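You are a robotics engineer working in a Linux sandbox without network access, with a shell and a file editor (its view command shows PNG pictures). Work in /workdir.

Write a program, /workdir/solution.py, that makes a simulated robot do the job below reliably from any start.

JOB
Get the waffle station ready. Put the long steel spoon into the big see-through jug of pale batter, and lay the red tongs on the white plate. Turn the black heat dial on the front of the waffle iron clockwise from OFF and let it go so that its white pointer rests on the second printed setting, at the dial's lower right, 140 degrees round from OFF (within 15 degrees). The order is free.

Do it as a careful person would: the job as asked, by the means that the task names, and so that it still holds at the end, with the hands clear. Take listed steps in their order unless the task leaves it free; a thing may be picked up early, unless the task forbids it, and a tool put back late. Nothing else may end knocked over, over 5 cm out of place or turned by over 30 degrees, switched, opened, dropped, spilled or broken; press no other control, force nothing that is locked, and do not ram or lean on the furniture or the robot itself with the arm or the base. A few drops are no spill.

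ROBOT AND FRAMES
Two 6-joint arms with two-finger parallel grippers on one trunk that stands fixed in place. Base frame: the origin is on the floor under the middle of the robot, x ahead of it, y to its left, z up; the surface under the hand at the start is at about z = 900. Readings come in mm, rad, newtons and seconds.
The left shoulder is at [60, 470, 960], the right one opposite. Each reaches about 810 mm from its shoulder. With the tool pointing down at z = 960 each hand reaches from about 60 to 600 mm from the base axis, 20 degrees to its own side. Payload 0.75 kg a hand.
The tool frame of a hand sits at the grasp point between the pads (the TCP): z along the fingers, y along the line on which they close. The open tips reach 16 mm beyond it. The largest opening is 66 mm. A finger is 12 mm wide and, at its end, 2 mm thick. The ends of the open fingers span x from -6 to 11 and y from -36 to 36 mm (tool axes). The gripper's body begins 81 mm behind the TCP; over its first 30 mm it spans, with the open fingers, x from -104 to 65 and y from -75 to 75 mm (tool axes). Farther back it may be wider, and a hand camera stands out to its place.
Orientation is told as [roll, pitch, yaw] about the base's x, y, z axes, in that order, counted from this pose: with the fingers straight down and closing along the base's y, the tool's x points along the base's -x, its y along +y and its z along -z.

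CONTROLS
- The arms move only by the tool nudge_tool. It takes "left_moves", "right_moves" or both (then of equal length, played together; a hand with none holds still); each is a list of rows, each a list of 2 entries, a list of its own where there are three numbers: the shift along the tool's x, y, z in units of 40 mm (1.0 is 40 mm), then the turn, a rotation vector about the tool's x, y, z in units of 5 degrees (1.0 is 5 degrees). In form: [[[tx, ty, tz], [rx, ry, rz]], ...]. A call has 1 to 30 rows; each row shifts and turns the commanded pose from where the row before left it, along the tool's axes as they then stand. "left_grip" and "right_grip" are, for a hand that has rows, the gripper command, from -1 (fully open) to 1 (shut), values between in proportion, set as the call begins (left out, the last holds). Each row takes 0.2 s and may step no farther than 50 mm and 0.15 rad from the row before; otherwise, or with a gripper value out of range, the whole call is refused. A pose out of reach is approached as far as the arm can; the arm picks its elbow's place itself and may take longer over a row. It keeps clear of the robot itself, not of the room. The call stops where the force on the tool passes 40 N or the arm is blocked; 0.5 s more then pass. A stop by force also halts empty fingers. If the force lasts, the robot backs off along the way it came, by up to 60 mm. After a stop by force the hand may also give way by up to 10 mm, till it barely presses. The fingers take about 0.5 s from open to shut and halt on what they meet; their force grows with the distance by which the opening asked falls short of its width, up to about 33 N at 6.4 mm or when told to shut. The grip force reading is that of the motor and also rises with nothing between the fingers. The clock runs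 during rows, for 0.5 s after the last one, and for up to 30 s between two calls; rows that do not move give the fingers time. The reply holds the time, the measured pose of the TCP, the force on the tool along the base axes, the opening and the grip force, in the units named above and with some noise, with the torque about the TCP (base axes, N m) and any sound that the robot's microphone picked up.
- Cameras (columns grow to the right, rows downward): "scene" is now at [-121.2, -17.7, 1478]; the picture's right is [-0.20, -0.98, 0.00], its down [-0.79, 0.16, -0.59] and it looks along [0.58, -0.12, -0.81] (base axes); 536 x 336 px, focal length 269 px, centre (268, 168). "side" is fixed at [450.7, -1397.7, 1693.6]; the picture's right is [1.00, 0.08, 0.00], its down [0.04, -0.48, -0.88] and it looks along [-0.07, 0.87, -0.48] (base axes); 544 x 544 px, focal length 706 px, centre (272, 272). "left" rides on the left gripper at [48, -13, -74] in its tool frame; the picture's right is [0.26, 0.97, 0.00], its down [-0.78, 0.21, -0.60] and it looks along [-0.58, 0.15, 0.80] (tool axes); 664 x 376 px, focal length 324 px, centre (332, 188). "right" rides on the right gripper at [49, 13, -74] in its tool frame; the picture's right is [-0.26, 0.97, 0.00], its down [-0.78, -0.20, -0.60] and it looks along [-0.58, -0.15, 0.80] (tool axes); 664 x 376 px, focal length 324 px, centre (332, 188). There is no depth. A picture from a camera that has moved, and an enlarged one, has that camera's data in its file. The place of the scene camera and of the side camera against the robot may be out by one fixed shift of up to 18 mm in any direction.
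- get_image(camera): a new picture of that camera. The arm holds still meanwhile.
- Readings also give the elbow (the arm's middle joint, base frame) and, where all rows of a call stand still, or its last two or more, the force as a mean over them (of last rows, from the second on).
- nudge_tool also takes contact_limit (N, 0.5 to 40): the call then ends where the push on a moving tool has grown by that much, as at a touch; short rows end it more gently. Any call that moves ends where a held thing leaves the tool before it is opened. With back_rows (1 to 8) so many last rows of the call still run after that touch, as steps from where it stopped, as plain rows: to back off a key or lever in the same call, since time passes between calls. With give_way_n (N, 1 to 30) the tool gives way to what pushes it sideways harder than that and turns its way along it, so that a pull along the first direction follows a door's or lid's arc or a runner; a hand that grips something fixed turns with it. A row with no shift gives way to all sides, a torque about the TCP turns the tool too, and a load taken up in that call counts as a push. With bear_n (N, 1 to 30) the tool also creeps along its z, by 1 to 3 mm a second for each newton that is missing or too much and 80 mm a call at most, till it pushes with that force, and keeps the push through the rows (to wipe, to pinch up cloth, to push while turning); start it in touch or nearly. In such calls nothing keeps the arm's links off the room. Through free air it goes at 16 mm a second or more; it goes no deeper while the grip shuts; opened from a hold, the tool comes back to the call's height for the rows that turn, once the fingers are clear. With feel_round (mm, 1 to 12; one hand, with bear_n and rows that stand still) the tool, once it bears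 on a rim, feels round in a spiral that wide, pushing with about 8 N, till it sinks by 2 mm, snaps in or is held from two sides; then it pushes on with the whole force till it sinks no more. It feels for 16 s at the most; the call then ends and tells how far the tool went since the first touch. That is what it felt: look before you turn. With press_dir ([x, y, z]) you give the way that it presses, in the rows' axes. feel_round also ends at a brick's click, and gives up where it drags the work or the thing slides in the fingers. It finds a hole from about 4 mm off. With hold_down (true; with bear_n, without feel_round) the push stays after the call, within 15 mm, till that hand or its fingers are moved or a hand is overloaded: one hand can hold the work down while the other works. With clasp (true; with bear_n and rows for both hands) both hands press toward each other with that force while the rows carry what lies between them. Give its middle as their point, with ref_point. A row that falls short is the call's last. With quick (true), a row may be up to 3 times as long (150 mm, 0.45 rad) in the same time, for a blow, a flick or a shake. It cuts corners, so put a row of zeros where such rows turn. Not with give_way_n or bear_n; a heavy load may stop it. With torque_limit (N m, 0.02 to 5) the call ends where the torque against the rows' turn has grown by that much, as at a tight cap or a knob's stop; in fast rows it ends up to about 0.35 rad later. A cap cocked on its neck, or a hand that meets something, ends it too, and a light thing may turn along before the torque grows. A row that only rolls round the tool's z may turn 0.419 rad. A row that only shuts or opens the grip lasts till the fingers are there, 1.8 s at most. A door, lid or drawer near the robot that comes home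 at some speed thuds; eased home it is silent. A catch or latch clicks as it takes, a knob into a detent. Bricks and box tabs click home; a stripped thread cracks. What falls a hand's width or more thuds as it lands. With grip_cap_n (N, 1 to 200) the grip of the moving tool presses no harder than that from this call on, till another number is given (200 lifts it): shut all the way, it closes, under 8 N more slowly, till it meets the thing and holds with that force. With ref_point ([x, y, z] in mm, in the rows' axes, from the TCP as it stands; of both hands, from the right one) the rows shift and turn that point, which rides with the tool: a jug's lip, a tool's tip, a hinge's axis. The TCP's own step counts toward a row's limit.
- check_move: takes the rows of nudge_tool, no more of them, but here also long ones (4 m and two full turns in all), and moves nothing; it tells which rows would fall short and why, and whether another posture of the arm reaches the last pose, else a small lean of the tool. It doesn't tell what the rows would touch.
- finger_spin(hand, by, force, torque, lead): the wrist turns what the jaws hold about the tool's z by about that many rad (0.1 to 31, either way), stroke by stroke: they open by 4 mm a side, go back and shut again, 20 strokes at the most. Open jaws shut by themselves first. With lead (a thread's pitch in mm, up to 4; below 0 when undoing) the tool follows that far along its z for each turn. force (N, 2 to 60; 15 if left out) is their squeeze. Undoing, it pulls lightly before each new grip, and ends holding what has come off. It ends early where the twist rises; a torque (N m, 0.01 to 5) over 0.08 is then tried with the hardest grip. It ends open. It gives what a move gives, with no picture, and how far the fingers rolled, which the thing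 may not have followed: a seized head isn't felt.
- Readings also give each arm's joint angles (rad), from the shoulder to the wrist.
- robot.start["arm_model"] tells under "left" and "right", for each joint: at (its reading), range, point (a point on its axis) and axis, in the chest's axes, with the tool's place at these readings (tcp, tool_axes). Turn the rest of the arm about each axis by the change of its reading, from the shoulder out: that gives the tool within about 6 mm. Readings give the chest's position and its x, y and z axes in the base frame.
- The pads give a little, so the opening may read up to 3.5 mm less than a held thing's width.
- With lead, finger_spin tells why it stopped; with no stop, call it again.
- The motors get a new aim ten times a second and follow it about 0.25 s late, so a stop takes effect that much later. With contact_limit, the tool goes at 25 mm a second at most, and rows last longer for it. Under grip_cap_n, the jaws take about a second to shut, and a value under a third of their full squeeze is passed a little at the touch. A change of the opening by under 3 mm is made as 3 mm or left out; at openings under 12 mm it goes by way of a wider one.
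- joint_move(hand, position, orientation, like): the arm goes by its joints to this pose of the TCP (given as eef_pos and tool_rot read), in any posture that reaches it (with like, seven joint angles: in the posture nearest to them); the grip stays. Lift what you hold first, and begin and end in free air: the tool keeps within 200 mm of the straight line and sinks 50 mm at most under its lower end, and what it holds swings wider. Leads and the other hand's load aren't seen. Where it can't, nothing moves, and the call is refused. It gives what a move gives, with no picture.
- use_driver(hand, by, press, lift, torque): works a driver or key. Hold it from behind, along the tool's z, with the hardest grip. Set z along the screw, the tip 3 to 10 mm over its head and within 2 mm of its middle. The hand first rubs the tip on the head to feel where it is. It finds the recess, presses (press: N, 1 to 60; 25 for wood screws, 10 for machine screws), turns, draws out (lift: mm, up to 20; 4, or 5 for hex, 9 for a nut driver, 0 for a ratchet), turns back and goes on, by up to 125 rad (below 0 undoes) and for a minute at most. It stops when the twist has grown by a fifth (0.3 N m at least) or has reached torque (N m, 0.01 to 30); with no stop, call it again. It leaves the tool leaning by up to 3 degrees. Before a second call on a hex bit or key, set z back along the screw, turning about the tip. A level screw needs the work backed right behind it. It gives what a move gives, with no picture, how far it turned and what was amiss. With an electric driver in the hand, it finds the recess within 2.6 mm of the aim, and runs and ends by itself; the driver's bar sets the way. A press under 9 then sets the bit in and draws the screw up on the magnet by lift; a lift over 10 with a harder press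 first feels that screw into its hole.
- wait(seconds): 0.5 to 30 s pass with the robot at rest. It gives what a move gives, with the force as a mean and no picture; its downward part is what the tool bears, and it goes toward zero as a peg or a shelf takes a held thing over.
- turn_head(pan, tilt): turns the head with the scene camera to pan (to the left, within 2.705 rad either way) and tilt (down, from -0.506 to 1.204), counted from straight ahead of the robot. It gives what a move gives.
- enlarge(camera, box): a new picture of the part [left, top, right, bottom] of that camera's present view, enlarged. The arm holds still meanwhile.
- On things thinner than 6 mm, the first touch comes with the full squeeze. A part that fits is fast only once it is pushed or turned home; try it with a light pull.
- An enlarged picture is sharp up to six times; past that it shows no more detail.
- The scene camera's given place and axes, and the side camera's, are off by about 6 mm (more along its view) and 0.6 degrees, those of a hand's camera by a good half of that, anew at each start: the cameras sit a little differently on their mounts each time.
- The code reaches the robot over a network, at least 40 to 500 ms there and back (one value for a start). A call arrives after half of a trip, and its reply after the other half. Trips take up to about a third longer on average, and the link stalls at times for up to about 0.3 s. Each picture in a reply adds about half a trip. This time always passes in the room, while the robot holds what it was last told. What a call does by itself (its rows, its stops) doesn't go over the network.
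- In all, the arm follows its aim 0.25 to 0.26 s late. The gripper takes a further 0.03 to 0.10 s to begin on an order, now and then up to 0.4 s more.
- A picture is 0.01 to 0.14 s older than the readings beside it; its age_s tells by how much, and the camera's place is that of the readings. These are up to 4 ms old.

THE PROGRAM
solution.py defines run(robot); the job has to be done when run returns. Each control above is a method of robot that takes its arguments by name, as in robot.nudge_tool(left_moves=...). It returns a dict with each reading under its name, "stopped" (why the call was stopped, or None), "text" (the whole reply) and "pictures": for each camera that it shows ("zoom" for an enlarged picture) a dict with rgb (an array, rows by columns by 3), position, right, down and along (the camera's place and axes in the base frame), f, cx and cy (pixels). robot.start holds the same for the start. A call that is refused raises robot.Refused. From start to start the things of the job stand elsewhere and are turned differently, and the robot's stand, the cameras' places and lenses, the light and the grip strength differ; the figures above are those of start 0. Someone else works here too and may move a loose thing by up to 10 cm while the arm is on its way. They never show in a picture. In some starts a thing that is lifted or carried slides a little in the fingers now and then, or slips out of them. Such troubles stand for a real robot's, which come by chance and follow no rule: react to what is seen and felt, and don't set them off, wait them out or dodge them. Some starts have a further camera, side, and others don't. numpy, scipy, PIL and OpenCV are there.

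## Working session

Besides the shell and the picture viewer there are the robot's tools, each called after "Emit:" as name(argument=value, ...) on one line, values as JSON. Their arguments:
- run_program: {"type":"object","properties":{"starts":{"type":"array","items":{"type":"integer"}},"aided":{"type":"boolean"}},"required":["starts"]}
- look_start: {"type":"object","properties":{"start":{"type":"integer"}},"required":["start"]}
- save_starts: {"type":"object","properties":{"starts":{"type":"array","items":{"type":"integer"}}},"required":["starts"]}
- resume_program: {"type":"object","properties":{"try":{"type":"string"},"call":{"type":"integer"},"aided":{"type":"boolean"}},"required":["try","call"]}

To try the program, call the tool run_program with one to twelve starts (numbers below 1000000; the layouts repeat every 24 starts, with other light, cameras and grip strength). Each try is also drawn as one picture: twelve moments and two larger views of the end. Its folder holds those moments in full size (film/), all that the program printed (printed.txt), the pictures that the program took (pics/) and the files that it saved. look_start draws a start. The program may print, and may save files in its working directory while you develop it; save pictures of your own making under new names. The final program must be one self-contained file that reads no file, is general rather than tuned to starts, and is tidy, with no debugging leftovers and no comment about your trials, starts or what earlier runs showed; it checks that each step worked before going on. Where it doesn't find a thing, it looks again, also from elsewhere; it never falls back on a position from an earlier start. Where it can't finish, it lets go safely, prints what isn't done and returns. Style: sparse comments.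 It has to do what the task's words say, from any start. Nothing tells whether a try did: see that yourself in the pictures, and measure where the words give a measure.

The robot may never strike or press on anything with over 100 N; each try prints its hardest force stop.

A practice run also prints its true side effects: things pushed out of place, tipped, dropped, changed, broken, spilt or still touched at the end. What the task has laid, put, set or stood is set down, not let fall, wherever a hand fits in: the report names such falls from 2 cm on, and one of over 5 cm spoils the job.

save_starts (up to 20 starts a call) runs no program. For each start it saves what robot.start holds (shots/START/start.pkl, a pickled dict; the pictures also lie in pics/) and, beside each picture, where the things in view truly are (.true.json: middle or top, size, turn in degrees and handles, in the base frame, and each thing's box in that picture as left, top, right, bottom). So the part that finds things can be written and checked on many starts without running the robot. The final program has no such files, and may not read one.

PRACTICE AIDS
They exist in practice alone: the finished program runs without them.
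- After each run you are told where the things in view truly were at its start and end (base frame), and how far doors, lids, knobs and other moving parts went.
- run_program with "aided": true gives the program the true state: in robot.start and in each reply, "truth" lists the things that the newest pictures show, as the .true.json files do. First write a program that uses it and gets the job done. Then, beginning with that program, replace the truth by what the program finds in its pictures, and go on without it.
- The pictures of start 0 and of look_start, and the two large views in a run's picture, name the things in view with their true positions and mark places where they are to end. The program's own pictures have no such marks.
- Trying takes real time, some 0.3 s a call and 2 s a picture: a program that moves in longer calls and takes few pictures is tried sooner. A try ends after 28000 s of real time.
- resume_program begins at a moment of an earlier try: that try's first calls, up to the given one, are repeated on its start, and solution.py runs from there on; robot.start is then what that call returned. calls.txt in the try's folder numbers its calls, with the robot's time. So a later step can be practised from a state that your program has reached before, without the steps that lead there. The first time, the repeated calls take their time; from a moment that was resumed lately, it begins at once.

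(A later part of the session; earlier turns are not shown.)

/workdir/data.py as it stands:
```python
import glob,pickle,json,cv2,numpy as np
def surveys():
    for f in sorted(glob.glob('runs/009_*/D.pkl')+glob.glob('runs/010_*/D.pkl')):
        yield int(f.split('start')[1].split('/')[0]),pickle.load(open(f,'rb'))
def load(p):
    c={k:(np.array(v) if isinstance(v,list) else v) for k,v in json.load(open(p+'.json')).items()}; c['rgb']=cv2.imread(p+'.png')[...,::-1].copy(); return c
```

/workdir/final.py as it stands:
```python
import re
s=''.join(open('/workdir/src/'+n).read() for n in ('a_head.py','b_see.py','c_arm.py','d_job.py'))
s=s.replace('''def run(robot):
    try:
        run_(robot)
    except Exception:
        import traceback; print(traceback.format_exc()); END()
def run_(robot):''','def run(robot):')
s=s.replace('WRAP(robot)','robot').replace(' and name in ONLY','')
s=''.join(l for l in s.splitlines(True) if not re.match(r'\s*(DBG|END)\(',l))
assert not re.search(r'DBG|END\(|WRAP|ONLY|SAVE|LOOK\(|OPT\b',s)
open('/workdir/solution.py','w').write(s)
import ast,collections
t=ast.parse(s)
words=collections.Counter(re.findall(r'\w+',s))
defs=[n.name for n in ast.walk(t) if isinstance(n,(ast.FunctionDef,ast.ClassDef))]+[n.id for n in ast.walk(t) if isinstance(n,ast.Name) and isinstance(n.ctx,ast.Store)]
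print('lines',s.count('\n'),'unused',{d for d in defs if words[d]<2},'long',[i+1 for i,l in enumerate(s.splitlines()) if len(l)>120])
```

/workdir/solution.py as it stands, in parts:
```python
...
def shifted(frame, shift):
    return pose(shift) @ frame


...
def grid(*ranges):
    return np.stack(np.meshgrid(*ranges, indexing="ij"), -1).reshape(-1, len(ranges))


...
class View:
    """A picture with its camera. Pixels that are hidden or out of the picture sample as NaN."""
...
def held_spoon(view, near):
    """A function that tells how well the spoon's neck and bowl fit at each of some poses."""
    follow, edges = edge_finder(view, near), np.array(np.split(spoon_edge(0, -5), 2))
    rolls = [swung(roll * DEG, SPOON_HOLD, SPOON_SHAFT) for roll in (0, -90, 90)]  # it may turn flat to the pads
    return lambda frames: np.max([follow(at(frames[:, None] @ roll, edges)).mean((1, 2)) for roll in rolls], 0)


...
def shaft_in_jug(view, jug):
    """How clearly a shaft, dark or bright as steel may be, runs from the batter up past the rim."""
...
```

```bash
cd /workdir && cp final_041.py solution.py; for s in 7201 7207; do echo == $s; grep -v '^ *\.$' runs/042_start$s/printed.txt | tail -52 | cut -c1-210; done
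```

```text
== 7201
     #72 t118.8 l 26 {} [ 575.4  288.  1164.8] F [-15.   7.  -8.] gap 65.90 0.00  138.60 [390.0, 195.0, 909.0] [592.0, 273.0, 973.0]
 sight jug 0.44 [570.3 267.5 905. ][0. 0. 0.] [ -8.2 -18.8   5. ]
 stays jug [578.5 286.4 900. ] 0.78 [575.3 285.  902.5][0. 0. 0.]
  travel left [[384.0, 209.0, 1203.0], [384.0, 191.0, 1054.0]]
     #75 t126.7 l 30 {} [ 467.3  214.4 1171.1] F [-16.  16. -17.] gap 65.90 0.10  138.60 [390.0, 195.0, 909.0] [592.0, 273.0, 973.0]
     #76 t131.2 l 19 {} [ 381.9  188.  1052.6] F [ 14. -20.   5.] gap 65.90 0.10  138.60 [390.0, 195.0, 909.0] [592.0, 273.0, 973.0]
 sight spoon 0.92 [369.4 186.5 893. ][ 0.   0.  67.6] [-23.9 -27.1  -7. ]
     #78 t134.5 l 9 {} [357.3 157.2 946.2] F [ 3. -3.  7.] gap 65.90 0.10  138.60 [390.0, 195.0, 909.0] [592.0, 273.0, 973.0]
   reach err [ 1.3  3.1 -3.6] [ 0.3  0.2 -0. ]
 near [377.1 197.8 893. ][ 0.   0.  67.4] 0.86 0.62
     #80 t138.0 l 2 {'_grip': 0.03} [356.5 156.9 942.4] F [ 3. -4.  4.] gap 33.00 0.00  138.60 [390.0, 195.0, 909.0] [592.0, 273.0, 973.0]
     #81 t139.2 l 2 {} [363.8 164.2 934.3] F [ 11. -20.  -1.] gap 33.00 0.10  138.60 [390.0, 195.0, 909.0] [592.0, 273.0, 973.0]
   reach err [ 1.3 -0.2  2.5] [-0.4 -0.1 -0.2]
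     #82 t140.7 l 4 {'ear_n': 5.0} [364.6 164.6 927.8] F [  9. -14.   1.] gap 33.00 0.10  138.60 [390.0, 195.0, 909.0] [592.0, 273.0, 973.0]
     #83 t142.2 l 4 {'ear_n': 5.0} [365.1 164.1 921.7] F [  4. -10.   4.] gap 33.00 0.00  138.60 [390.0, 195.0, 909.0] [592.0, 273.0, 973.0]
     #84 t143.8 l 4 {'ear_n': 5.0} [365.4 163.8 915.5] F [ 2. -4.  6.] gap 33.00 0.10  138.60 [390.0, 195.0, 909.0] [592.0, 273.0, 973.0]
     #85 t145.3 l 4 {'ear_n': 5.0} [365.9 163.3 907.9] F [ 1. -6. 12.] gap 33.40 1.30  138.60 [390.0, 195.0, 909.0] [592.0, 273.0, 973.0]
     #86 t147.0 l 4 {'ear_n': 5.0} [365.7 163.4 907.8] F [-3.  2.  7.] gap 33.20 0.30  138.60 [390.0, 195.0, 909.0] [592.0, 273.0, 973.0]
   touch [ 3.2 -1.  -6. ]
     #87 t149.7 l 6 {'cap_n': 22.0, '_grip': 1.0} [365.2 164.1 906.6] F [-8.  7.  6.] gap 9.00 21.80  138.60 [392.0, 194.0, 909.0] [592.0, 273.0, 973.0]
     #88 t152.6 l 11 {} [366.3 162.7 979.6] F [-1.  0. -9.] gap 9.00 21.10  138.60 [391.0, 195.0, 982.0] [592.0, 273.0, 973.0]
  travel left [[333.0, 221.0, 1199.0], [569.0, 268.0, 1261.0], [569.0, 268.0, 1208.0]]
     #89 t159.5 l 30 {} [ 571.3  266.8 1232.7] F [20. -9. 13.] gap 9.00 22.00  138.60 [581.0, 257.0, 1190.0] [592.0, 273.0, 973.0]
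     #90 t160.5 l 1 {} [ 569.3  267.7 1205.1] F [20. -8. 10.] gap 9.00 22.00  138.60 [578.0, 257.0, 1163.0] [592.0, 273.0, 973.0]
     #91 t161.6 l 2 {} [ 569.2  268.  1205.4] F [17. -8.  9.] gap 9.00 20.80  138.60 [578.0, 257.0, 1163.0] [592.0, 273.0, 973.0]
   reach err [ 0.6  0.  -2.8] [-0.1  0.2 -0.2]
 shift [ 9.   6.8 -0. ]
 swing 0.00 0.46 0.46
 over [601.3 278.2 988.2][-89.7  15.8 135.6] [ 589.1  282.7 1173. ][-116.4   20.5  116.4] off [ -7.6 -19.4   0. ] jug [578.7 286.4 900. ][0. 0. 0.]
 stays jug [578.7 286.4 900. ] 0.83 [575.1 284.8 902.5][0. 0. 0.]
 shaft 0.38
     #94 t167.2 l 17 {} [ 595.2  259.3 1051.8] F [-20.   8.  -9.] gap 9.00 19.10  138.60 [589.0, 257.0, 1009.0] [592.0, 273.0, 973.0]
   reach err [0.5 0.8 3.8] [ 0.1 -0.3 -0. ]
     #95 t168.7 l 4 {'ear_n': 5.0} [ 597.4  258.6 1046. ] F [ 2. -0.  6.] gap 9.00 19.50  138.60 [592.0, 256.0, 1003.0] [592.0, 273.0, 973.0]
     #96 t170.3 l 4 {'ear_n': 5.0} [ 598.   258.4 1035.8] F [ 6. -3.  9.] gap 9.00 18.90  138.60 [592.0, 256.0, 993.0] [592.0, 273.0, 973.0]
     #97 t171.8 l 4 {'ear_n': 5.0} [ 597.7  258.5 1031.5] F [ 6. -2.  8.] gap 9.20 19.20  138.60 [589.0, 257.0, 990.0] [592.0, 273.0, 973.0]
     #98 t173.3 l 4 {'ear_n': 5.0} [ 598.9  258.3 1031.1] F [ 9. -4. 12.] gap 9.00 18.70  138.60 [590.0, 257.0, 990.0] [592.0, 272.0, 973.0]
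   touch [ 4.2 -0.2  5.1]
 stays jug [578.6 286.3 900. ] 0.56 [574.8 284.6 903.1][0. 0. 0.]
 shaft 0.28
     #100 t175.4 l 2 {'_grip': 0.27} [ 598.8  258.8 1029.3] F [ 8. -4. 12.] gap 23.90 0.00  138.60 [590.0, 257.0, 990.0] [592.0, 272.0, 973.0]
     #101 t176.9 l 4 {} [ 598.7  259.2 1039.7] F [-4.  2. -9.] gap 24.10 0.10  138.60 [590.0, 258.0, 990.0] [592.0, 272.0, 973.0]
     #102 t180.1 l 12 {} [ 575.7  267.3 1118. ] F [-0.  2. -9.] gap 24.10 0.10  138.60 [590.0, 258.0, 990.0] [592.0, 272.0, 973.0]
  travel left [[374.0, 443.0, 1170.0], [240.0, 560.0, 1170.0]]
     #103 t183.9 l 15 {} [ 242.5  559.2 1172. ] F [9. 3. 9.] gap 24.10 0.10  138.60 [590.0, 258.0, 990.0] [592.0, 272.0, 973.0]
     #104 t185.3 l 2 {'_grip': -1.0} [ 240.2  559.5 1171.1] F [ 9.  4. 11.] gap 65.70 0.10  138.60 [590.0, 258.0, 990.0] [592.0, 272.0, 973.0]
 spot dial [540.   49.5 964. ] 1.00 [545.4  49.9 959.6][ 0.6 -0.2  0.3]
pointer 137.62 [-0.5  0.1] 1.09
 spot plate [ 360.1 -440.1  900. ] 0.85 [ 360.6 -440.6  899.3][0. 0. 0.]
 spot jug [579.1 286.4 900. ] 0.82 [573.2 283.9 903.7][0. 0. 0.]
 shaft 0.76
 spot tongs [ 357.4 -440.8  914. ] 0.96 [ 374.2 -456.5  894. ][  -0.    -0.  -128.3]
== 7207
 plan spoon left 1 0.92 0.99 [597.6 426.3 988.2][-94.6   8.3 143. ]
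  travel left [[440.0, 482.0, 1168.0], [571.0, 431.0, 1168.0]]
     #71 t130.7 l 30 {} [ 503.8  463.1 1176.9] F [-11.   0.  -7.] gap 65.50 0.00  141.60 [305.0, 378.0, 909.0] [583.0, 437.0, 973.0]
     #72 t131.9 l 2 {} [ 569.5  429.4 1169.6] F [-14.   1.  -8.] gap 65.50 0.00  141.60 [305.0, 378.0, 909.0] [583.0, 437.0, 973.0]
 sight jug 0.30 [568.8 430.4 903. ][0. 0. 0.] [-5.2 -0.1  3. ]
 stays jug [574.  430.5 900. ] 0.77 [584.8 437.6 892.3][0. 0. 0.]
  travel left [[544.0, 430.0, 1260.0], [311.0, 362.0, 1203.0], [311.0, 362.0, 1054.0]]
     #75 t140.0 l 30 {} [ 406.7  358.6 1185.4] F [ 7. -1.  0.] gap 65.50 0.10  141.60 [305.0, 378.0, 909.0] [583.0, 437.0, 973.0]
     #76 t145.1 l 21 {} [ 312.5  360.2 1053.9] F [ 10. -10.   5.] gap 65.50 0.10  141.60 [305.0, 378.0, 909.0] [583.0, 437.0, 973.0]
 sight spoon 0.87 [307. 367. 887.][ 0.   0.  74.4] [ -5.4   1.9 -13. ]
     #78 t148.6 l 9 {} [296.4 333.7 949.7] F [ 2. -2.  6.] gap 65.50 0.10  141.60 [305.0, 378.0, 909.0] [583.0, 437.0, 973.0]
   reach err [-0.6  0.6 -0.1] [-0.2 -0.3 -0.4]
 near [303.  373.8 887. ][ 0.   0.  73.5] 0.92 0.67
     #80 t150.4 l 2 {'_grip': 0.03} [295.9 333.8 948.9] F [0. 0. 4.] gap 32.50 0.10  141.60 [305.0, 378.0, 909.0] [583.0, 437.0, 973.0]
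     #81 t151.6 l 2 {} [293.  337.5 932.2] F [ 2. -2.  7.] gap 32.50 0.00  141.60 [305.0, 378.0, 909.0] [583.0, 437.0, 973.0]
   reach err [ 1.4 -1.5  0.4] [ 0.1 -0.1  0. ]
     #82 t153.2 l 4 {'ear_n': 5.0} [292.7 337.8 924.5] F [ 3. -2.  8.] gap 32.50 0.00  141.60 [305.0, 378.0, 909.0] [583.0, 437.0, 973.0]
     #83 t154.8 l 4 {'ear_n': 5.0} [292.3 338.3 916.6] F [ 0. -0.  6.] gap 32.50 0.20  141.60 [305.0, 378.0, 909.0] [583.0, 437.0, 973.0]
     #84 t156.4 l 4 {'ear_n': 5.0} [293.5 337.6 912.8] F [-0. -5. 15.] gap 31.90 0.10  141.60 [305.0, 378.0, 909.0] [583.0, 437.0, 973.0]
     #85 t158.0 l 4 {'ear_n': 5.0} [293.5 337.7 912.8] F [-1. -4.  8.] gap 32.20 0.00  141.60 [305.0, 378.0, 909.0] [583.0, 437.0, 973.0]
   touch [ 1.9 -1.3 -1. ]
     #86 t160.8 l 6 {'cap_n': 22.0, '_grip': 1.0} [293.8 337.9 912.6] F [-1.  1.  7.] gap 9.00 20.50  141.60 [312.0, 376.0, 909.0] [583.0, 437.0, 973.0]
     #87 t163.8 l 11 {} [293.  336.6 985.5] F [  1.   2. -10.] gap 8.70 20.50  141.60 [311.0, 376.0, 982.0] [583.0, 437.0, 973.0]
  travel left [[375.0, 366.0, 1208.0], [565.0, 433.0, 1208.0]]
     #88 t170.4 l 28 {} [ 564.1  431.9 1207. ] F [-14.  -1.  -9.] gap 8.70 20.10  141.60 [571.0, 430.0, 1164.0] [583.0, 437.0, 973.0]
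     #89 t171.6 l 2 {} [ 566.9  432.  1208. ] F [-16.   1. -10.] gap 8.70 20.40  141.60 [574.0, 430.0, 1165.0] [583.0, 437.0, 973.0]
   reach err [ 1.5 -1.2 -0.2] [ 0.1  0.2 -0. ]
 shift [13.5  6.8 -0. ]
 swing -4.00 0.38 0.38
 over [597.7 426.7 988.2][-94.6   8.3 143. ] [ 584.9  428.9 1173. ][-122.    10.7  122. ] off [-6.   1.9  0. ] jug [574.1 430.8 900. ][0. 0. 0.]
 stays jug [574.1 430.8 900. ] 0.75 [586.  438.8 890.6][0. 0. 0.]
 shaft 0.15
     #92 t178.0 l 20 {} [ 593.1  427.9 1047. ] F [-16.   2.  -7.] gap 8.70 20.30  141.60 [583.0, 430.0, 1005.0] [583.0, 437.0, 973.0]
   reach err [ 0.3 -0.5 -1. ] [-0.1  0.1 -0. ]
     #93 t179.6 l 4 {'ear_n': 5.0} [ 595.2  428.  1041. ] F [ 5. -0.  6.] gap 8.70 20.20  141.60 [586.0, 430.0, 999.0] [583.0, 437.0, 973.0]
     #94 t181.2 l 4 {'ear_n': 5.0} [ 596.9  427.9 1033.1] F [11. -0. 12.] gap 8.70 20.70  141.60 [588.0, 430.0, 992.0] [584.0, 437.0, 973.0]
     #95 t182.8 l 4 {'ear_n': 5.0} [ 597.   427.9 1033. ] F [ 8. -0. 11.] gap 8.70 20.10  141.60 [588.0, 430.0, 992.0] [584.0, 436.0, 973.0]
   touch [ 4.2 -0.5  7. ]
 stays jug [572.8 430.6 900. ] 0.58 [583.5 435.8 893.5][0. 0. 0.]
 shaft 0.15
     #97 t185.1 l 2 {'_grip': 0.27} [ 596.5  427.8 1031.9] F [ 2. -1.  6.] gap 23.50 0.10  141.60 [590.0, 431.0, 991.0] [585.0, 435.0, 973.0]
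     #98 t186.9 l 5 {} [ 596.3  427.4 1047.9] F [-1. -0. -9.] gap 23.50 0.10  141.60 [590.0, 431.0, 991.0] [585.0, 435.0, 973.0]
     #99 t190.1 l 12 {} [ 573.6  429.8 1124.8] F [ -1.  -0. -10.] gap 23.50 0.00  141.60 [590.0, 431.0, 991.0] [585.0, 435.0, 973.0]
  travel left [[240.0, 560.0, 1170.0]]
     #100 t193.2 l 11 {} [ 242.6  558.8 1172.7] F [ 9.  4. 10.] gap 23.50 0.10  141.60 [590.0, 431.0, 991.0] [585.0, 435.0, 973.0]
     #101 t194.6 l 2 {'_grip': -1.0} [ 241.3  559.  1172.7] F [8. 3. 7.] gap 65.50 0.00  141.60 [590.0, 431.0, 991.0] [585.0, 435.0, 973.0]
 spot dial [541.4  18.7 964. ] 1.00 [550.1  18.9 956.9][-0.1 -0.  -0.3]
pointer 140.25 [-0.5  0.3] 1.09
 spot plate [388.  -78.7 900. ] 0.93 [388.  -78.7 900. ][0. 0. 0.]
 spot jug [574.5 430.2 900. ] 0.76 [581.1 431.7 896.5][0. 0. 0.]
 shaft 0.49
 spot tongs [388.3 -85.9 914. ] 0.98 [396.7 -86.9 904.2][  0.    0.  -63.4]
```

```bash
cd /workdir && python3 final.py && cp solution.py final_043.py && rm -rf src_043 && cp -r src src_043 && diff final_041.py solution.py | grep '^>' | cut -c1-130; md5sum solution.py; cat > j6.py <<'E'
import pickle
from multiprocessing import Pool
from final_043 import *
import final_041 as O
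from data import load
cv2.setNumThreads(1)
def one(e):
    lab,(f,fr,q,s)=e
    return lab,shaft_in_jug(View(load(f)),fr)
if __name__=='__main__':
    R=pickle.load(open('jugs.pkl','rb')); E=[]
    for d,o in R.items():
        if int(d[5:8])<30 or not o: continue
        E+=[(0,o[0])]+[(1,o[-1])]*(d[5:] not in('032_start64','034_start1202'))
    A=np.array(Pool().map(one,E,1))
    print('empty',(A[:,0]==0).sum(),np.sort(A[A[:,0]==0,1])[-4:].round(2),'full',(A[:,0]==1).sum(),np.sort(A[A[:,0]==1,1])[:4].round(2))
    p,fr,pinch=pickle.load(open('runs/042_start7201/swing1.pkl','rb')); v=View(p); F=shifted(fr,grid([-5,0,5],[-5,0,5],[0,-8]))
    print('held_spoon unchanged:',np.abs(held_spoon(v,fr[:3,3])(F)-O.held_spoon(v,fr[:3,3])(F)).max())
E
python3 j6.py
```

```text
lines 1352 unused {'run'} long []
> def edge_finder(view, near):
>     """A function that tells, point by point, how well the picture's edges follow some curves."""
>     def follow(curves):
>         pixels = view.pixels(curves)
>         return np.nan_to_num(lookup(real, pixels) * wanted.real + lookup(imag, pixels) * wanted.imag)
>     return follow
> 
> 
> def held_spoon(view, near):
>     """A function that tells how well the spoon's neck and bowl fit at each of some poses."""
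>     follow, edges = edge_finder(view, near), np.array(np.split(spoon_edge(0, -5), 2))
>     rolls = [swung(roll * DEG, SPOON_HOLD, SPOON_SHAFT) for roll in (0, -90, 90)]  # it may turn flat to the pads
>     return lambda frames: np.max([follow(at(frames[:, None] @ roll, edges)).mean((1, 2)) for roll in rolls], 0)
>     """How clearly a shaft, dark or bright as steel may be, runs from the batter up past the rim."""
>     scale, follow = view.scale(jug[:3, 3]), edge_finder(view, jug[:3, 3])
>     image = view.channel([0.1, 0.2, 0.7], scale)
>     share = np.linspace(0.1, 1.3, 18)[:, None]
>         aside = unit(np.cross(high - low, view.ray(shaft))) * np.interp(share, [0, 1.1], [2.5, 5.4])
>         left, right = view.across(image, shaft, 8 * scale) - view.sample(image, shaft)
>         ridge = np.maximum(np.minimum(left, right), -np.maximum(left, right))
>         return np.minimum(follow(shaft + aside), follow(shaft - aside)).mean(-1) + 0.5 * votes(ridge, 0.3)
>         self.pan, self.pointer = None, None
>         self.spoon_carried, self.spoon_in_jug = False, False
>     def plausible(self, name, frame):
>         """Whether a thing can stand there: on the counter, and not where the iron is."""
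>         if name == "dial" or "dial" not in self.where:
>             return True
>         iron = [(self.where["dial"], *SOLIDS["dial"][0])]
>         return frame[0, 3] > self.edge() - 15 and distance(frame[:3, 3] + DIAL_HEIGHT * Z, iron) > 0
>         if quality < share * kind.least or not self.plausible(name, view.level(frame, place[2], kind.middle)):
>         if name == "jug" and self.spoon_carried:
>             self.spoon_in_jug = shaft_in_jug(view, self.where[name]) > 0.33
>             if quality < 0.5 * kind.least:
>                 continue
>             frame = view.level(frame, kind.height, kind.middle)
>             if self.plausible(name, frame):
>         self.spoon_carried = False
>         self.spoon_carried, swing = True, 0
63a1579bfc932c67c4e38ad7316ab42c  solution.py
empty 109 [0.26 0.27 0.27 0.27] full 107 [0.4  0.41 0.41 0.43]
held_spoon unchanged: 0.0
```

Emit:
run_program(starts=[7212,7213,7214,7215,7216,7217,7218,7219,7220,7221,7222,7223])

```text
start 7212: the program ran to its end; ended at 236 s after 137 calls; force stops 0; side effects: none; picture: runs/043_start7212/film.png
truly, at the start (base frame, mm): spoon middle [313.0, 218.0, 909.0], turned -168.0 degrees; batter jug middle [575.0, 326.0, 973.0], turned 65.0 degrees; tongs middle [324.0, -4.0, 915.0], turned 42.0 degrees; side plate middle [352.0, -381.0, 910.0], turned 130.0 degrees; waffle heat dial middle [532.0, -19.0, 964.0], turned to 0.0 degrees (shut 0.0, open 210.0); blender speed dial middle [650.0, 671.0, 1066.0], turned to 0.0 degrees (shut 0.0, open 120.0)
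truly, at the end (base frame, mm): spoon middle [584.0, 304.0, 989.0], turned 159.0 degrees; batter jug middle [576.0, 326.0, 973.0], turned 64.0 degrees; tongs middle [348.0, -372.0, 932.0], turned 43.0 degrees; side plate middle [352.0, -381.0, 910.0], turned 130.0 degrees; waffle heat dial middle [532.0, -19.0, 964.0], turned to 140.4 degrees (shut 0.0, open 210.0); blender speed dial middle [650.0, 671.0, 1066.0], turned to 0.0 degrees (shut 0.0, open 120.0)
truly, parts that move: waffle heat dial turns from 0 (shut) to 210 (open) degrees: 0 at the start, 0 to 140.4 on the way, 140.4 at the end; blender speed dial turns from 0 (shut) to 120 (open) degrees: 0 at the start, 0 to 0 on the way, 0 at the end; top counter unit drawer slides from 0 (shut) to 475 (open) mm: 0 at the start, 0 to 0 on the way, 0 at the end; second counter unit drawer slides from 0 (shut) to 475 (open) mm: 0 at the start, 0 to 0 on the way, 0 at the end; waffle iron lid turns from 0 (shut) to 86 (open) degrees: -0 at the start, -0 to -0 on the way, -0 at the end; pulse key slides from 0 (shut) to 2 (open) mm: -0 at the start, -0 to -0 on the way, -0 at the end; right counter cupboard door turns from 0 (shut) to 108 (open) degrees: 0 at the start, 0 to 0 on the way, 0 at the end; frothing disc turns from 0 (shut) to 360 (open) degrees: 0 at the start, 0 to 0 on the way, 0 at the end

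start 7213: the program ran to its end; ended at 179 s after 107 calls; force stops 0; side effects: none; picture: runs/043_start7213/film.png
truly, at the start (base frame, mm): spoon middle [326.0, 206.0, 909.0], turned 46.0 degrees; batter jug middle [554.0, 292.0, 973.0], turned -28.0 degrees; tongs middle [335.0, -37.0, 915.0], turned 25.0 degrees; side plate middle [341.0, -320.0, 910.0], turned -67.0 degrees; waffle heat dial middle [532.0, 31.0, 964.0], turned to 0.0 degrees (shut 0.0, open 210.0); blender speed dial middle [650.0, 721.0, 1066.0], turned to 0.0 degrees (shut 0.0, open 120.0)
truly, at the end (base frame, mm): spoon middle [559.0, 293.0, 991.0], turned 169.0 degrees; batter jug middle [555.0, 292.0, 973.0], turned -28.0 degrees; tongs middle [331.0, -307.0, 932.0], turned 42.0 degrees; side plate middle [341.0, -320.0, 910.0], turned -67.0 degrees; waffle heat dial middle [532.0, 31.0, 964.0], turned to 137.2 degrees (shut 0.0, open 210.0)
truly, parts that move: waffle heat dial turns from 0 (shut) to 210 (open) degrees: 0 at the start, 0 to 138.7 on the way, 137.2 at the end; blender speed dial turns from 0 (shut) to 120 (open) degrees: 0 at the start, 0 to 0 on the way, 0 at the end; top counter unit drawer slides from 0 (shut) to 475 (open) mm: 0 at the start, 0 to 0 on the way, 0 at the end; second counter unit drawer slides from 0 (shut) to 475 (open) mm: 0 at the start, 0 to 0 on the way, 0 at the end; waffle iron lid turns from 0 (shut) to 86 (open) degrees: -0 at the start, -0 to -0 on the way, -0 at the end

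start 7214: the program ran to its end; ended at 280 s after 160 calls; force stops 0; side effects: none; picture: runs/043_start7214/film.png
truly, at the start (base frame, mm): spoon middle [347.0, 174.0, 909.0], turned 160.0 degrees; batter jug middle [537.0, 153.0, 973.0], turned -79.0 degrees; tongs middle [367.0, -154.0, 915.0], turned 141.0 degrees; side plate middle [360.0, -507.0, 910.0], turned -151.0 degrees; waffle heat dial middle [532.0, -19.0, 964.0], turned to 0.0 degrees (shut 0.0, open 210.0); blender speed dial middle [650.0, 671.0, 1066.0], turned to 0.0 degrees (shut 0.0, open 120.0)
truly, at the end (base frame, mm): spoon middle [549.0, 165.0, 989.0], turned 129.0 degrees; batter jug middle [538.0, 152.0, 973.0], turned -78.0 degrees; tongs middle [351.0, -492.0, 932.0], turned 47.0 degrees; side plate middle [360.0, -507.0, 910.0], turned -151.0 degrees; waffle heat dial middle [532.0, -19.0, 964.0], turned to 137.8 degrees (shut 0.0, open 210.0); blender speed dial middle [650.0, 671.0, 1066.0], turned to 0.0 degrees (shut 0.0, open 120.0)
truly, parts that move: waffle heat dial turns from 0 (shut) to 210 (open) degrees: 0 at the start, 0 to 137.8 on the way, 137.8 at the end; blender speed dial turns from 0 (shut) to 120 (open) degrees: 0 at the start, 0 to 0 on the way, 0 at the end; top counter unit drawer slides from 0 (shut) to 475 (open) mm: 0 at the start, 0 to 0 on the way, 0 at the end; waffle iron lid turns from 0 (shut) to 86 (open) degrees: -0 at the start, -0 to -0 on the way, -0 at the end; second counter unit drawer slides from 0 (shut) to 475 (open) mm: 0 at the start, 0 to 0 on the way, 0 at the end

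start 7215: the program ran to its end; ended at 236 s after 158 calls; force stops 0; side effects: none; picture: runs/043_start7215/film.png
truly, at the start (base frame, mm): spoon middle [398.0, 242.0, 909.0], turned 167.0 degrees; batter jug middle [501.0, 421.0, 973.0], turned 101.0 degrees; tongs middle [368.0, 35.0, 915.0], turned 38.0 degrees; side plate middle [338.0, -261.0, 910.0], turned -1.0 degrees; waffle heat dial middle [532.0, 31.0, 964.0], turned to 0.0 degrees (shut 0.0, open 210.0); blender speed dial middle [650.0, 721.0, 1066.0], turned to 0.0 degrees (shut 0.0, open 120.0)
truly, at the end (base frame, mm): spoon middle [478.0, 287.0, 909.0], turned 159.0 degrees; batter jug middle [501.0, 421.0, 973.0], turned 101.0 degrees; tongs middle [326.0, -267.0, 932.0], turned 130.0 degrees; side plate middle [338.0, -261.0, 910.0], turned 0.0 degrees; waffle heat dial middle [532.0, 31.0, 964.0], turned to 139.0 degrees (shut 0.0, open 210.0)
truly, parts that move: waffle heat dial turns from 0 (shut) to 210 (open) degrees: 0 at the start, 0 to 139.1 on the way, 139 at the end; blender speed dial turns from 0 (shut) to 120 (open) degrees: 0 at the start, 0 to 0 on the way, 0 at the end; top counter unit drawer slides from 0 (shut) to 475 (open) mm: 0 at the start, 0 to 0 on the way, 0 at the end; second counter unit drawer slides from 0 (shut) to 475 (open) mm: 0 at the start, 0 to 0 on the way, 0 at the end; waffle iron lid turns from 0 (shut) to 86 (open) degrees: -0 at the start, -0 to -0 on the way, -0 at the end
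Trouble: the left arm was stopped: stopped in row 4 (left hand): the held thing left the tool; the commanded pose is now the measured one
Trouble: the spoon cannot be seen under the hand
Trouble: no hand gets at the spoon
Trouble: no hand gets at the spoon
Trouble: no hand gets at the spoon
Trouble: no hand gets at the spoon
Trouble: no hand gets at the spoon
Trouble: no hand gets at the spoon
Trouble: no hand gets at the spoon
Trouble: no hand gets at the spoon
Not done: spoon in the jug

start 7216: the program ran to its end; ended at 214 s after 121 calls; force stops 0; side effects: none; picture: runs/043_start7216/film.png
truly, at the start (base frame, mm): spoon middle [312.0, 287.0, 909.0], turned 141.0 degrees; batter jug middle [590.0, 151.0, 973.0], turned -179.0 degrees; tongs middle [373.0, -85.0, 915.0], turned -179.0 degrees; side plate middle [345.0, -408.0, 910.0], turned -148.0 degrees; waffle heat dial middle [532.0, -19.0, 964.0], turned to 0.0 degrees (shut 0.0, open 210.0); blender speed dial middle [650.0, 671.0, 1066.0], turned to 0.0 degrees (shut 0.0, open 120.0)
truly, at the end (base frame, mm): spoon middle [632.0, 144.0, 995.0], turned 154.0 degrees; batter jug middle [589.0, 157.0, 973.0], turned 179.0 degrees; tongs middle [334.0, -389.0, 932.0], turned 41.0 degrees; side plate middle [345.0, -408.0, 910.0], turned -148.0 degrees; waffle heat dial middle [532.0, -19.0, 964.0], turned to 138.0 degrees (shut 0.0, open 210.0); blender speed dial middle [650.0, 671.0, 1066.0], turned to 0.0 degrees (shut 0.0, open 120.0)
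truly, parts that move: waffle heat dial turns from 0 (shut) to 210 (open) degrees: 0 at the start, 0 to 139.6 on the way, 138 at the end; blender speed dial turns from 0 (shut) to 120 (open) degrees: 0 at the start, 0 to 0 on the way, 0 at the end; top counter unit drawer slides from 0 (shut) to 475 (open) mm: 0 at the start, 0 to 0 on the way, 0 at the end; waffle iron lid turns from 0 (shut) to 86 (open) degrees: -0 at the start, -0 to -0 on the way, -0 at the end; second counter unit drawer slides from 0 (shut) to 475 (open) mm: 0 at the start, 0 to 0 on the way, 0 at the end; right counter cupboard door turns from 0 (shut) to 108 (open) degrees: 0 at the start, 0 to 0 on the way, 0 at the end
Trouble: the tongs cannot be seen under the hand

start 7217: the program ran to its end; ended at 246 s after 131 calls; force stops 0; side effects: none; picture: runs/043_start7217/film.png
truly, at the start (base frame, mm): spoon middle [339.0, 196.0, 909.0], turned -4.0 degrees; batter jug middle [570.0, 252.0, 973.0], turned -129.0 degrees; tongs middle [342.0, 2.0, 915.0], turned -172.0 degrees; side plate middle [348.0, -241.0, 910.0], turned 11.0 degrees; waffle heat dial middle [532.0, -69.0, 964.0], turned to 0.0 degrees (shut 0.0, open 210.0); blender speed dial middle [650.0, 621.0, 1066.0], turned to 0.0 degrees (shut 0.0, open 120.0); pulse key middle [655.0, 691.0, 1059.0], slid to -0.0 (shut 0.0, open 2.0)
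truly, at the end (base frame, mm): spoon middle [601.0, 249.0, 993.0], turned 154.0 degrees; batter jug middle [568.0, 250.0, 973.0], turned -129.0 degrees; tongs middle [334.0, -247.0, 932.0], turned 137.0 degrees; side plate middle [348.0, -241.0, 910.0], turned 11.0 degrees; waffle heat dial middle [532.0, -69.0, 964.0], turned to 139.4 degrees (shut 0.0, open 210.0); blender speed dial middle [650.0, 621.0, 1066.0], turned to 0.0 degrees (shut 0.0, open 120.0)
truly, parts that move: waffle heat dial turns from 0 (shut) to 210 (open) degrees: 0 at the start, 0 to 139.4 on the way, 139.4 at the end; blender speed dial turns from 0 (shut) to 120 (open) degrees: 0 at the start, 0 to 0 on the way, 0 at the end; pulse key slides from 0 (shut) to 2 (open) mm: -0 at the start, -0 to -0 on the way, -0 at the end; top counter unit drawer slides from 0 (shut) to 475 (open) mm: 0 at the start, 0 to 0 on the way, 0 at the end; second counter unit drawer slides from 0 (shut) to 475 (open) mm: 0 at the start, 0 to 0 on the way, 0 at the end; waffle iron lid turns from 0 (shut) to 86 (open) degrees: -0 at the start, -0 to -0 on the way, -0 at the end; frothing disc turns from 0 (shut) to 360 (open) degrees: 0 at the start, 0 to 0 on the way, 0 at the end; blender hood turns from 0 (shut) to 98 (open) degrees: -0 at the start, -0 to -0 on the way, -0 at the end

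start 7218: the program ran to its end; ended at 210 s after 132 calls; force stops 0; side effects: none; picture: runs/043_start7218/film.png
truly, at the start (base frame, mm): spoon middle [278.0, 355.0, 909.0], turned 65.0 degrees; batter jug middle [595.0, 214.0, 973.0], turned -62.0 degrees; tongs middle [365.0, -39.0, 915.0], turned -80.0 degrees; side plate middle [388.0, -325.0, 910.0], turned 149.0 degrees; waffle heat dial middle [532.0, 31.0, 964.0], turned to 0.0 degrees (shut 0.0, open 210.0); blender speed dial middle [650.0, 721.0, 1066.0], turned to 0.0 degrees (shut 0.0, open 120.0)
truly, at the end (base frame, mm): spoon middle [617.0, 211.0, 996.0], turned 104.0 degrees; batter jug middle [597.0, 214.0, 973.0], turned -60.0 degrees; tongs middle [401.0, -333.0, 932.0], turned -117.0 degrees; side plate middle [388.0, -325.0, 910.0], turned 149.0 degrees; waffle heat dial middle [532.0, 31.0, 964.0], turned to 140.0 degrees (shut 0.0, open 210.0)
truly, parts that move: waffle heat dial turns from 0 (shut) to 210 (open) degrees: 0 at the start, 0 to 140.1 on the way, 140 at the end; blender speed dial turns from 0 (shut) to 120 (open) degrees: 0 at the start, 0 to 0 on the way, 0 at the end; top counter unit drawer slides from 0 (shut) to 475 (open) mm: 0 at the start, 0 to 0 on the way, 0 at the end; waffle iron lid turns from 0 (shut) to 86 (open) degrees: -0 at the start, -0 to -0 on the way, -0 at the end; second counter unit drawer slides from 0 (shut) to 475 (open) mm: 0 at the start, 0 to 0 on the way, 0 at the end; right counter cupboard door turns from 0 (shut) to 108 (open) degrees: 0 at the start, 0 to 0 on the way, 0 at the end
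Trouble: the spoon cannot be seen under the hand

start 7219: the program ran to its end; ended at 268 s after 159 calls; force stops 0; side effects: none; picture: runs/043_start7219/film.png
truly, at the start (base frame, mm): spoon middle [337.0, 185.0, 909.0], turned 89.0 degrees; batter jug middle [577.0, 313.0, 973.0], turned 50.0 degrees; tongs middle [431.0, -113.0, 915.0], turned -82.0 degrees; side plate middle [313.0, -396.0, 910.0], turned 164.0 degrees; waffle heat dial middle [532.0, -69.0, 964.0], turned to 0.0 degrees (shut 0.0, open 210.0); blender speed dial middle [650.0, 621.0, 1066.0], turned to 0.0 degrees (shut 0.0, open 120.0); pulse key middle [655.0, 691.0, 1059.0], slid to -0.0 (shut 0.0, open 2.0)
truly, at the end (base frame, mm): spoon middle [578.0, 284.0, 991.0], turned 155.0 degrees; batter jug middle [571.0, 311.0, 973.0], turned 54.0 degrees; tongs middle [295.0, -387.0, 932.0], turned 59.0 degrees; side plate middle [313.0, -396.0, 910.0], turned 164.0 degrees; waffle heat dial middle [532.0, -69.0, 964.0], turned to 139.1 degrees (shut 0.0, open 210.0); blender speed dial middle [650.0, 621.0, 1066.0], turned to 0.0 degrees (shut 0.0, open 120.0)
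truly, parts that move: waffle heat dial turns from 0 (shut) to 210 (open) degrees: 0 at the start, 0 to 139.1 on the way, 139.1 at the end; blender speed dial turns from 0 (shut) to 120 (open) degrees: 0 at the start, 0 to 0 on the way, 0 at the end; pulse key slides from 0 (shut) to 2 (open) mm: -0 at the start, -0 to -0 on the way, -0 at the end; top counter unit drawer slides from 0 (shut) to 475 (open) mm: 0 at the start, 0 to 0 on the way, 0 at the end; waffle iron lid turns from 0 (shut) to 86 (open) degrees: -0 at the start, -0 to -0 on the way, -0 at the end; second counter unit drawer slides from 0 (shut) to 475 (open) mm: 0 at the start, 0 to 0 on the way, 0 at the end; frothing disc turns from 0 (shut) to 360 (open) degrees: 0 at the start, 0 to 0 on the way, 0 at the end; blender hood turns from 0 (shut) to 98 (open) degrees: -0 at the start, -0 to -0 on the way, -0 at the end

start 7220: the program ran to its end; ended at 238 s after 138 calls; force stops 0; side effects: none; picture: runs/043_start7220/film.png
truly, at the start (base frame, mm): spoon middle [364.0, 158.0, 909.0], turned 10.0 degrees; batter jug middle [591.0, 248.0, 973.0], turned 3.0 degrees; tongs middle [371.0, -116.0, 915.0], turned 29.0 degrees; side plate middle [327.0, -358.0, 910.0], turned 6.0 degrees; waffle heat dial middle [532.0, 31.0, 964.0], turned to 0.0 degrees (shut 0.0, open 210.0); blender speed dial middle [650.0, 721.0, 1066.0], turned to 0.0 degrees (shut 0.0, open 120.0)
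truly, at the end (base frame, mm): spoon middle [590.0, 236.0, 990.0], turned 155.0 degrees; batter jug middle [591.0, 247.0, 973.0], turned 3.0 degrees; tongs middle [320.0, -348.0, 932.0], turned 60.0 degrees; side plate middle [327.0, -358.0, 910.0], turned 6.0 degrees; waffle heat dial middle [532.0, 31.0, 964.0], turned to 137.9 degrees (shut 0.0, open 210.0)
truly, parts that move: waffle heat dial turns from 0 (shut) to 210 (open) degrees: 0 at the start, 0 to 139.8 on the way, 137.9 at the end; blender speed dial turns from 0 (shut) to 120 (open) degrees: 0 at the start, 0 to 0 on the way, 0 at the end; top counter unit drawer slides from 0 (shut) to 475 (open) mm: 0 at the start, 0 to 0 on the way, 0 at the end; second counter unit drawer slides from 0 (shut) to 475 (open) mm: 0 at the start, 0 to 0 on the way, 0 at the end; waffle iron lid turns from 0 (shut) to 86 (open) degrees: -0 at the start, -0 to -0 on the way, -0 at the end
Trouble: the tongs cannot be seen under the hand
Trouble: the spoon slipped out of the fingers

start 7221: the program ran to its end; ended at 266 s after 138 calls; force stops 0; side effects: none; picture: runs/043_start7221/film.png
truly, at the start (base frame, mm): spoon middle [347.0, 205.0, 909.0], turned 4.0 degrees; batter jug middle [571.0, 325.0, 973.0], turned 6.0 degrees; tongs middle [390.0, -94.0, 915.0], turned 0.0 degrees; side plate middle [409.0, -321.0, 910.0], turned -83.0 degrees; waffle heat dial middle [582.0, -19.0, 964.0], turned to 0.0 degrees (shut 0.0, open 210.0)
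truly, at the end (base frame, mm): spoon middle [581.0, 309.0, 994.0], turned -170.0 degrees; batter jug middle [573.0, 322.0, 973.0], turned 5.0 degrees; tongs middle [393.0, -297.0, 932.0], turned 46.0 degrees; side plate middle [409.0, -321.0, 910.0], turned -83.0 degrees; waffle heat dial middle [582.0, -19.0, 964.0], turned to 140.8 degrees (shut 0.0, open 210.0)
truly, parts that move: waffle heat dial turns from 0 (shut) to 210 (open) degrees: 0 at the start, 0 to 140.8 on the way, 140.8 at the end; top counter unit drawer slides from 0 (shut) to 475 (open) mm: 0 at the start, 0 to 0 on the way, 0 at the end; second counter unit drawer slides from 0 (shut) to 475 (open) mm: 0 at the start, 0 to 0 on the way, 0 at the end; waffle iron lid turns from 0 (shut) to 86 (open) degrees: -0 at the start, -0 to -0 on the way, -0 at the end; third counter unit drawer slides from 0 (shut) to 475 (open) mm: 0 at the start, 0 to 0 on the way, 0 at the end; blender speed dial turns from 0 (shut) to 120 (open) degrees: 0 at the start, 0 to 0 on the way, 0 at the end; right counter cupboard door turns from 0 (shut) to 108 (open) degrees: 0 at the start, 0 to 0 on the way, 0 at the end
Trouble: the tongs have swung in the fingers

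start 7222: the program ran to its end; ended at 260 s after 158 calls; force stops 0; side effects: none; picture: runs/043_start7222/film.png
truly, at the start (base frame, mm): spoon middle [361.0, 380.0, 909.0], turned 5.0 degrees; batter jug middle [576.0, 228.0, 973.0], turned 113.0 degrees; tongs middle [269.0, -66.0, 915.0], turned -90.0 degrees; side plate middle [403.0, -424.0, 910.0], turned -73.0 degrees; waffle heat dial middle [532.0, 31.0, 964.0], turned to 0.0 degrees (shut 0.0, open 210.0)
truly, at the end (base frame, mm): spoon middle [601.0, 203.0, 991.0], turned 142.0 degrees; batter jug middle [576.0, 228.0, 973.0], turned 113.0 degrees; tongs middle [416.0, -442.0, 932.0], turned -136.0 degrees; side plate middle [403.0, -424.0, 910.0], turned -73.0 degrees; waffle heat dial middle [532.0, 31.0, 964.0], turned to 140.1 degrees (shut 0.0, open 210.0)
truly, parts that move: waffle heat dial turns from 0 (shut) to 210 (open) degrees: 0 at the start, 0 to 140.2 on the way, 140.1 at the end; top counter unit drawer slides from 0 (shut) to 475 (open) mm: 0 at the start, 0 to 0 on the way, 0 at the end; second counter unit drawer slides from 0 (shut) to 475 (open) mm: 0 at the start, 0 to 0 on the way, 0 at the end; waffle iron lid turns from 0 (shut) to 86 (open) degrees: -0 at the start, -0 to -0 on the way, -0 at the end; blender speed dial turns from 0 (shut) to 120 (open) degrees: 0 at the start, 0 to 0 on the way, 0 at the end; right counter cupboard door turns from 0 (shut) to 108 (open) degrees: 0 at the start, 0 to 0 on the way, 0 at the end
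Trouble: the spoon slipped out of the fingers
Trouble: the spoon slipped out of the fingers

start 7223: the program ran to its end; ended at 223 s after 135 calls; force stops 0; side effects: none; picture: runs/043_start7223/film.png
truly, at the start (base frame, mm): spoon middle [291.0, 256.0, 909.0], turned -132.0 degrees; batter jug middle [527.0, 473.0, 973.0], turned 28.0 degrees; tongs middle [375.0, 25.0, 915.0], turned -144.0 degrees; side plate middle [358.0, -249.0, 910.0], turned -113.0 degrees; waffle heat dial middle [532.0, -19.0, 964.0], turned to 0.0 degrees (shut 0.0, open 210.0); blender speed dial middle [650.0, 671.0, 1066.0], turned to 0.0 degrees (shut 0.0, open 120.0)
truly, at the end (base frame, mm): spoon middle [534.0, 457.0, 991.0], turned 174.0 degrees; batter jug middle [528.0, 471.0, 973.0], turned 27.0 degrees; tongs middle [364.0, -226.0, 932.0], turned -25.0 degrees; side plate middle [358.0, -249.0, 910.0], turned -113.0 degrees; waffle heat dial middle [532.0, -19.0, 964.0], turned to 142.0 degrees (shut 0.0, open 210.0); blender speed dial middle [650.0, 671.0, 1066.0], turned to 0.0 degrees (shut 0.0, open 120.0)
truly, parts that move: waffle heat dial turns from 0 (shut) to 210 (open) degrees: 0 at the start, 0 to 142 on the way, 142 at the end; blender speed dial turns from 0 (shut) to 120 (open) degrees: 0 at the start, 0 to 0 on the way, 0 at the end; top counter unit drawer slides from 0 (shut) to 475 (open) mm: 0 at the start, 0 to 0 on the way, 0 at the end; second counter unit drawer slides from 0 (shut) to 475 (open) mm: 0 at the start, 0 to 0 on the way, 0 at the end; waffle iron lid turns from 0 (shut) to 86 (open) degrees: -0 at the start, -0 to -0 on the way, -0 at the end; right counter cupboard door turns from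 0 (shut) to 108 (open) degrees: 0 at the start, 0 to 0 on the way, 0 at the end; frothing disc turns from 0 (shut) to 360 (open) degrees: 0 at the start, 0 to 0 on the way, 0 at the end; blender hood turns from 0 (shut) to 98 (open) degrees: -0 at the start, -0 to -0 on the way, -0 at the end
```

View /workdir/runs/043_start7215/film.png

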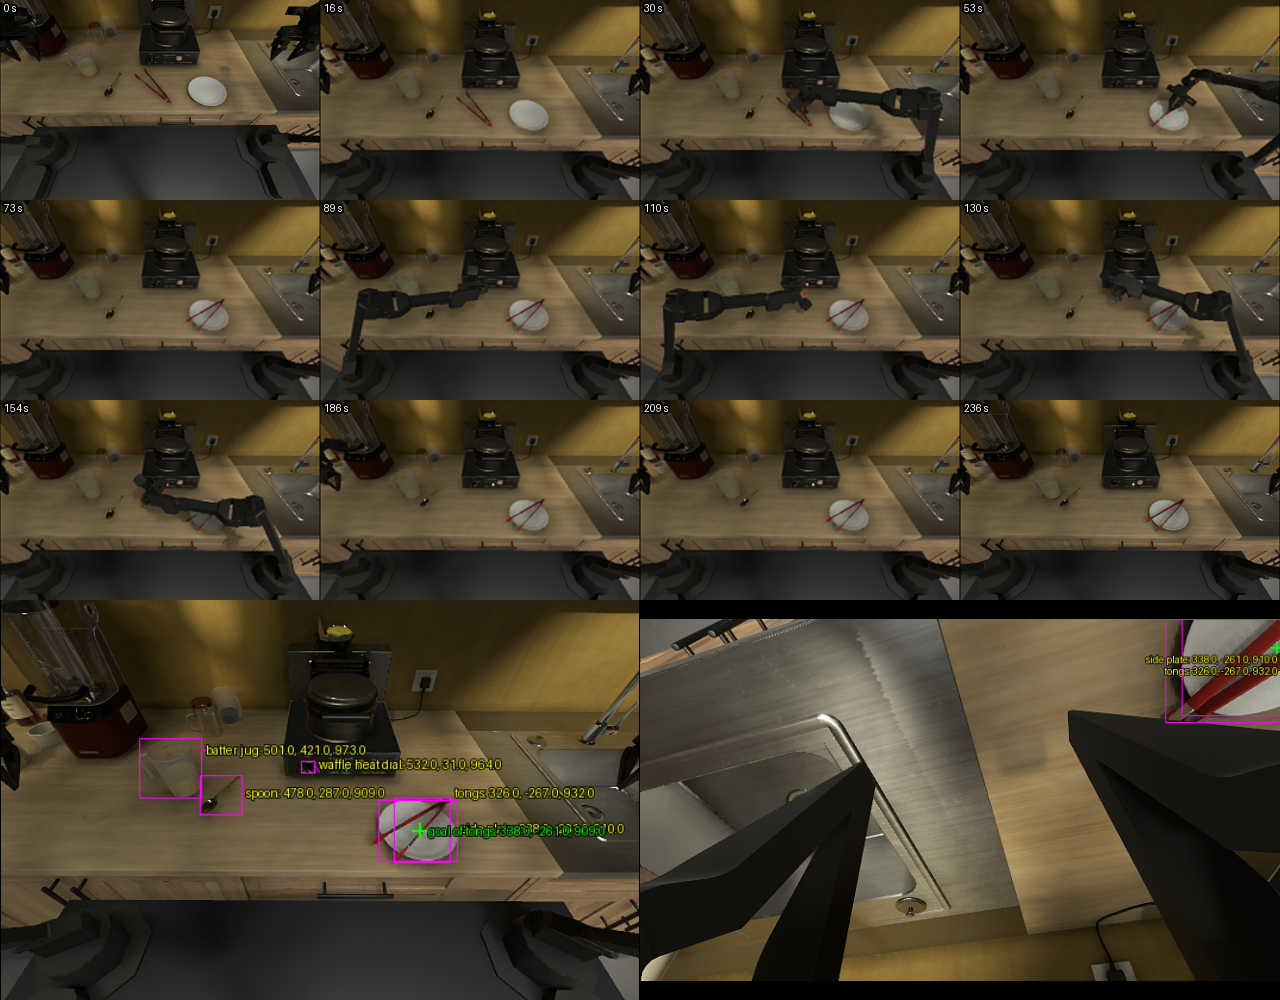

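```bash
cd /workdir && grep -l "plan(" t*.py e*.py; ls -t t*.py | head -4; cat $(grep -l "plan(" t*.py | xargs ls -t | head -1); ls shots | tr '\n' ' '
```

```text
t12.py
t28.py
t35.py
t41.py
t40.py
t39.py
t38.py
exec(open('t12.py').read().split('for i,D')[0])
def fake(arm):
    def move(path,stride=30):
        P=np.vstack([arm.joints,path]); dense=np.vstack([np.linspace(a,b,20) for a,b in zip(P,P[1:])]); tips=arm.forward(dense)[:,:3,3]
        pts=np.vstack([HAND_POINTS,FINGER_POINTS,at(inv(arm.grip),OUTLINES[arm.load])])
        e=st.where['dial'][0,3]-319
        ex=np.maximum(e+80+0.3*(tips[:,2]-900)-tips[:,0],0)
        print('   ',arm.load,arm.name,'room',arm.clearance(dense,st.solids(arm.load),pts).min().round(),'expo',round(ex[1:]@norm(np.diff(tips,axis=0),axis=1)/50),(arm.forward(P)[:,:3,3]-[e,0,900]).round().astype(int).tolist())
    arm.move=move
for a in st.arms: fake(a)
S.DBG=lambda *a:0
for i,D in surveys():
    T=D['truth']; L=lambda n: lying(*T[n]['centre'][:2],T[n]['yaw']*DEG)
    st.where={'dial':pose(T['waffle heat dial']['pivot']),'plate':pose(L('side plate')[:3,3]),'jug':pose(at(L('batter jug'),[-16,0,0])),'tongs':L('tongs')@pose([0,-16,0]),'spoon':L('spoon')}
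    st.seen=set(st.where); st.pointer=0; print(i%24,end='')
    for name in ('tongs','spoon'):
        for k in range(3):
            arm,grip,goal,final=st.plan(name)
            arm.tool=shifted(st.where[name]@grip,75*Z); arm.joints=arm.solve(arm.tool); arm.load,arm.grip=name,grip
            if not final: st.go(arm,shifted(goal@grip,110*Z))
            elif name=='tongs': goal=st.best_goal(arm,grip); st.go(arm,lookout(goal@grip))
            else: goal=st.best_goal(arm,grip); st.go(arm,goal@SPOON_LIFT@grip)
            arm.load=None; st.where[name]=goal
            if final: break
0 1 10 11 12 13 14 15 16 17 18 19 2 20 21 22 23 24 25 26 27 28 29 3 30 31 32 33 34 35 36 37 38 39 4 5 6 7 8 9 
```

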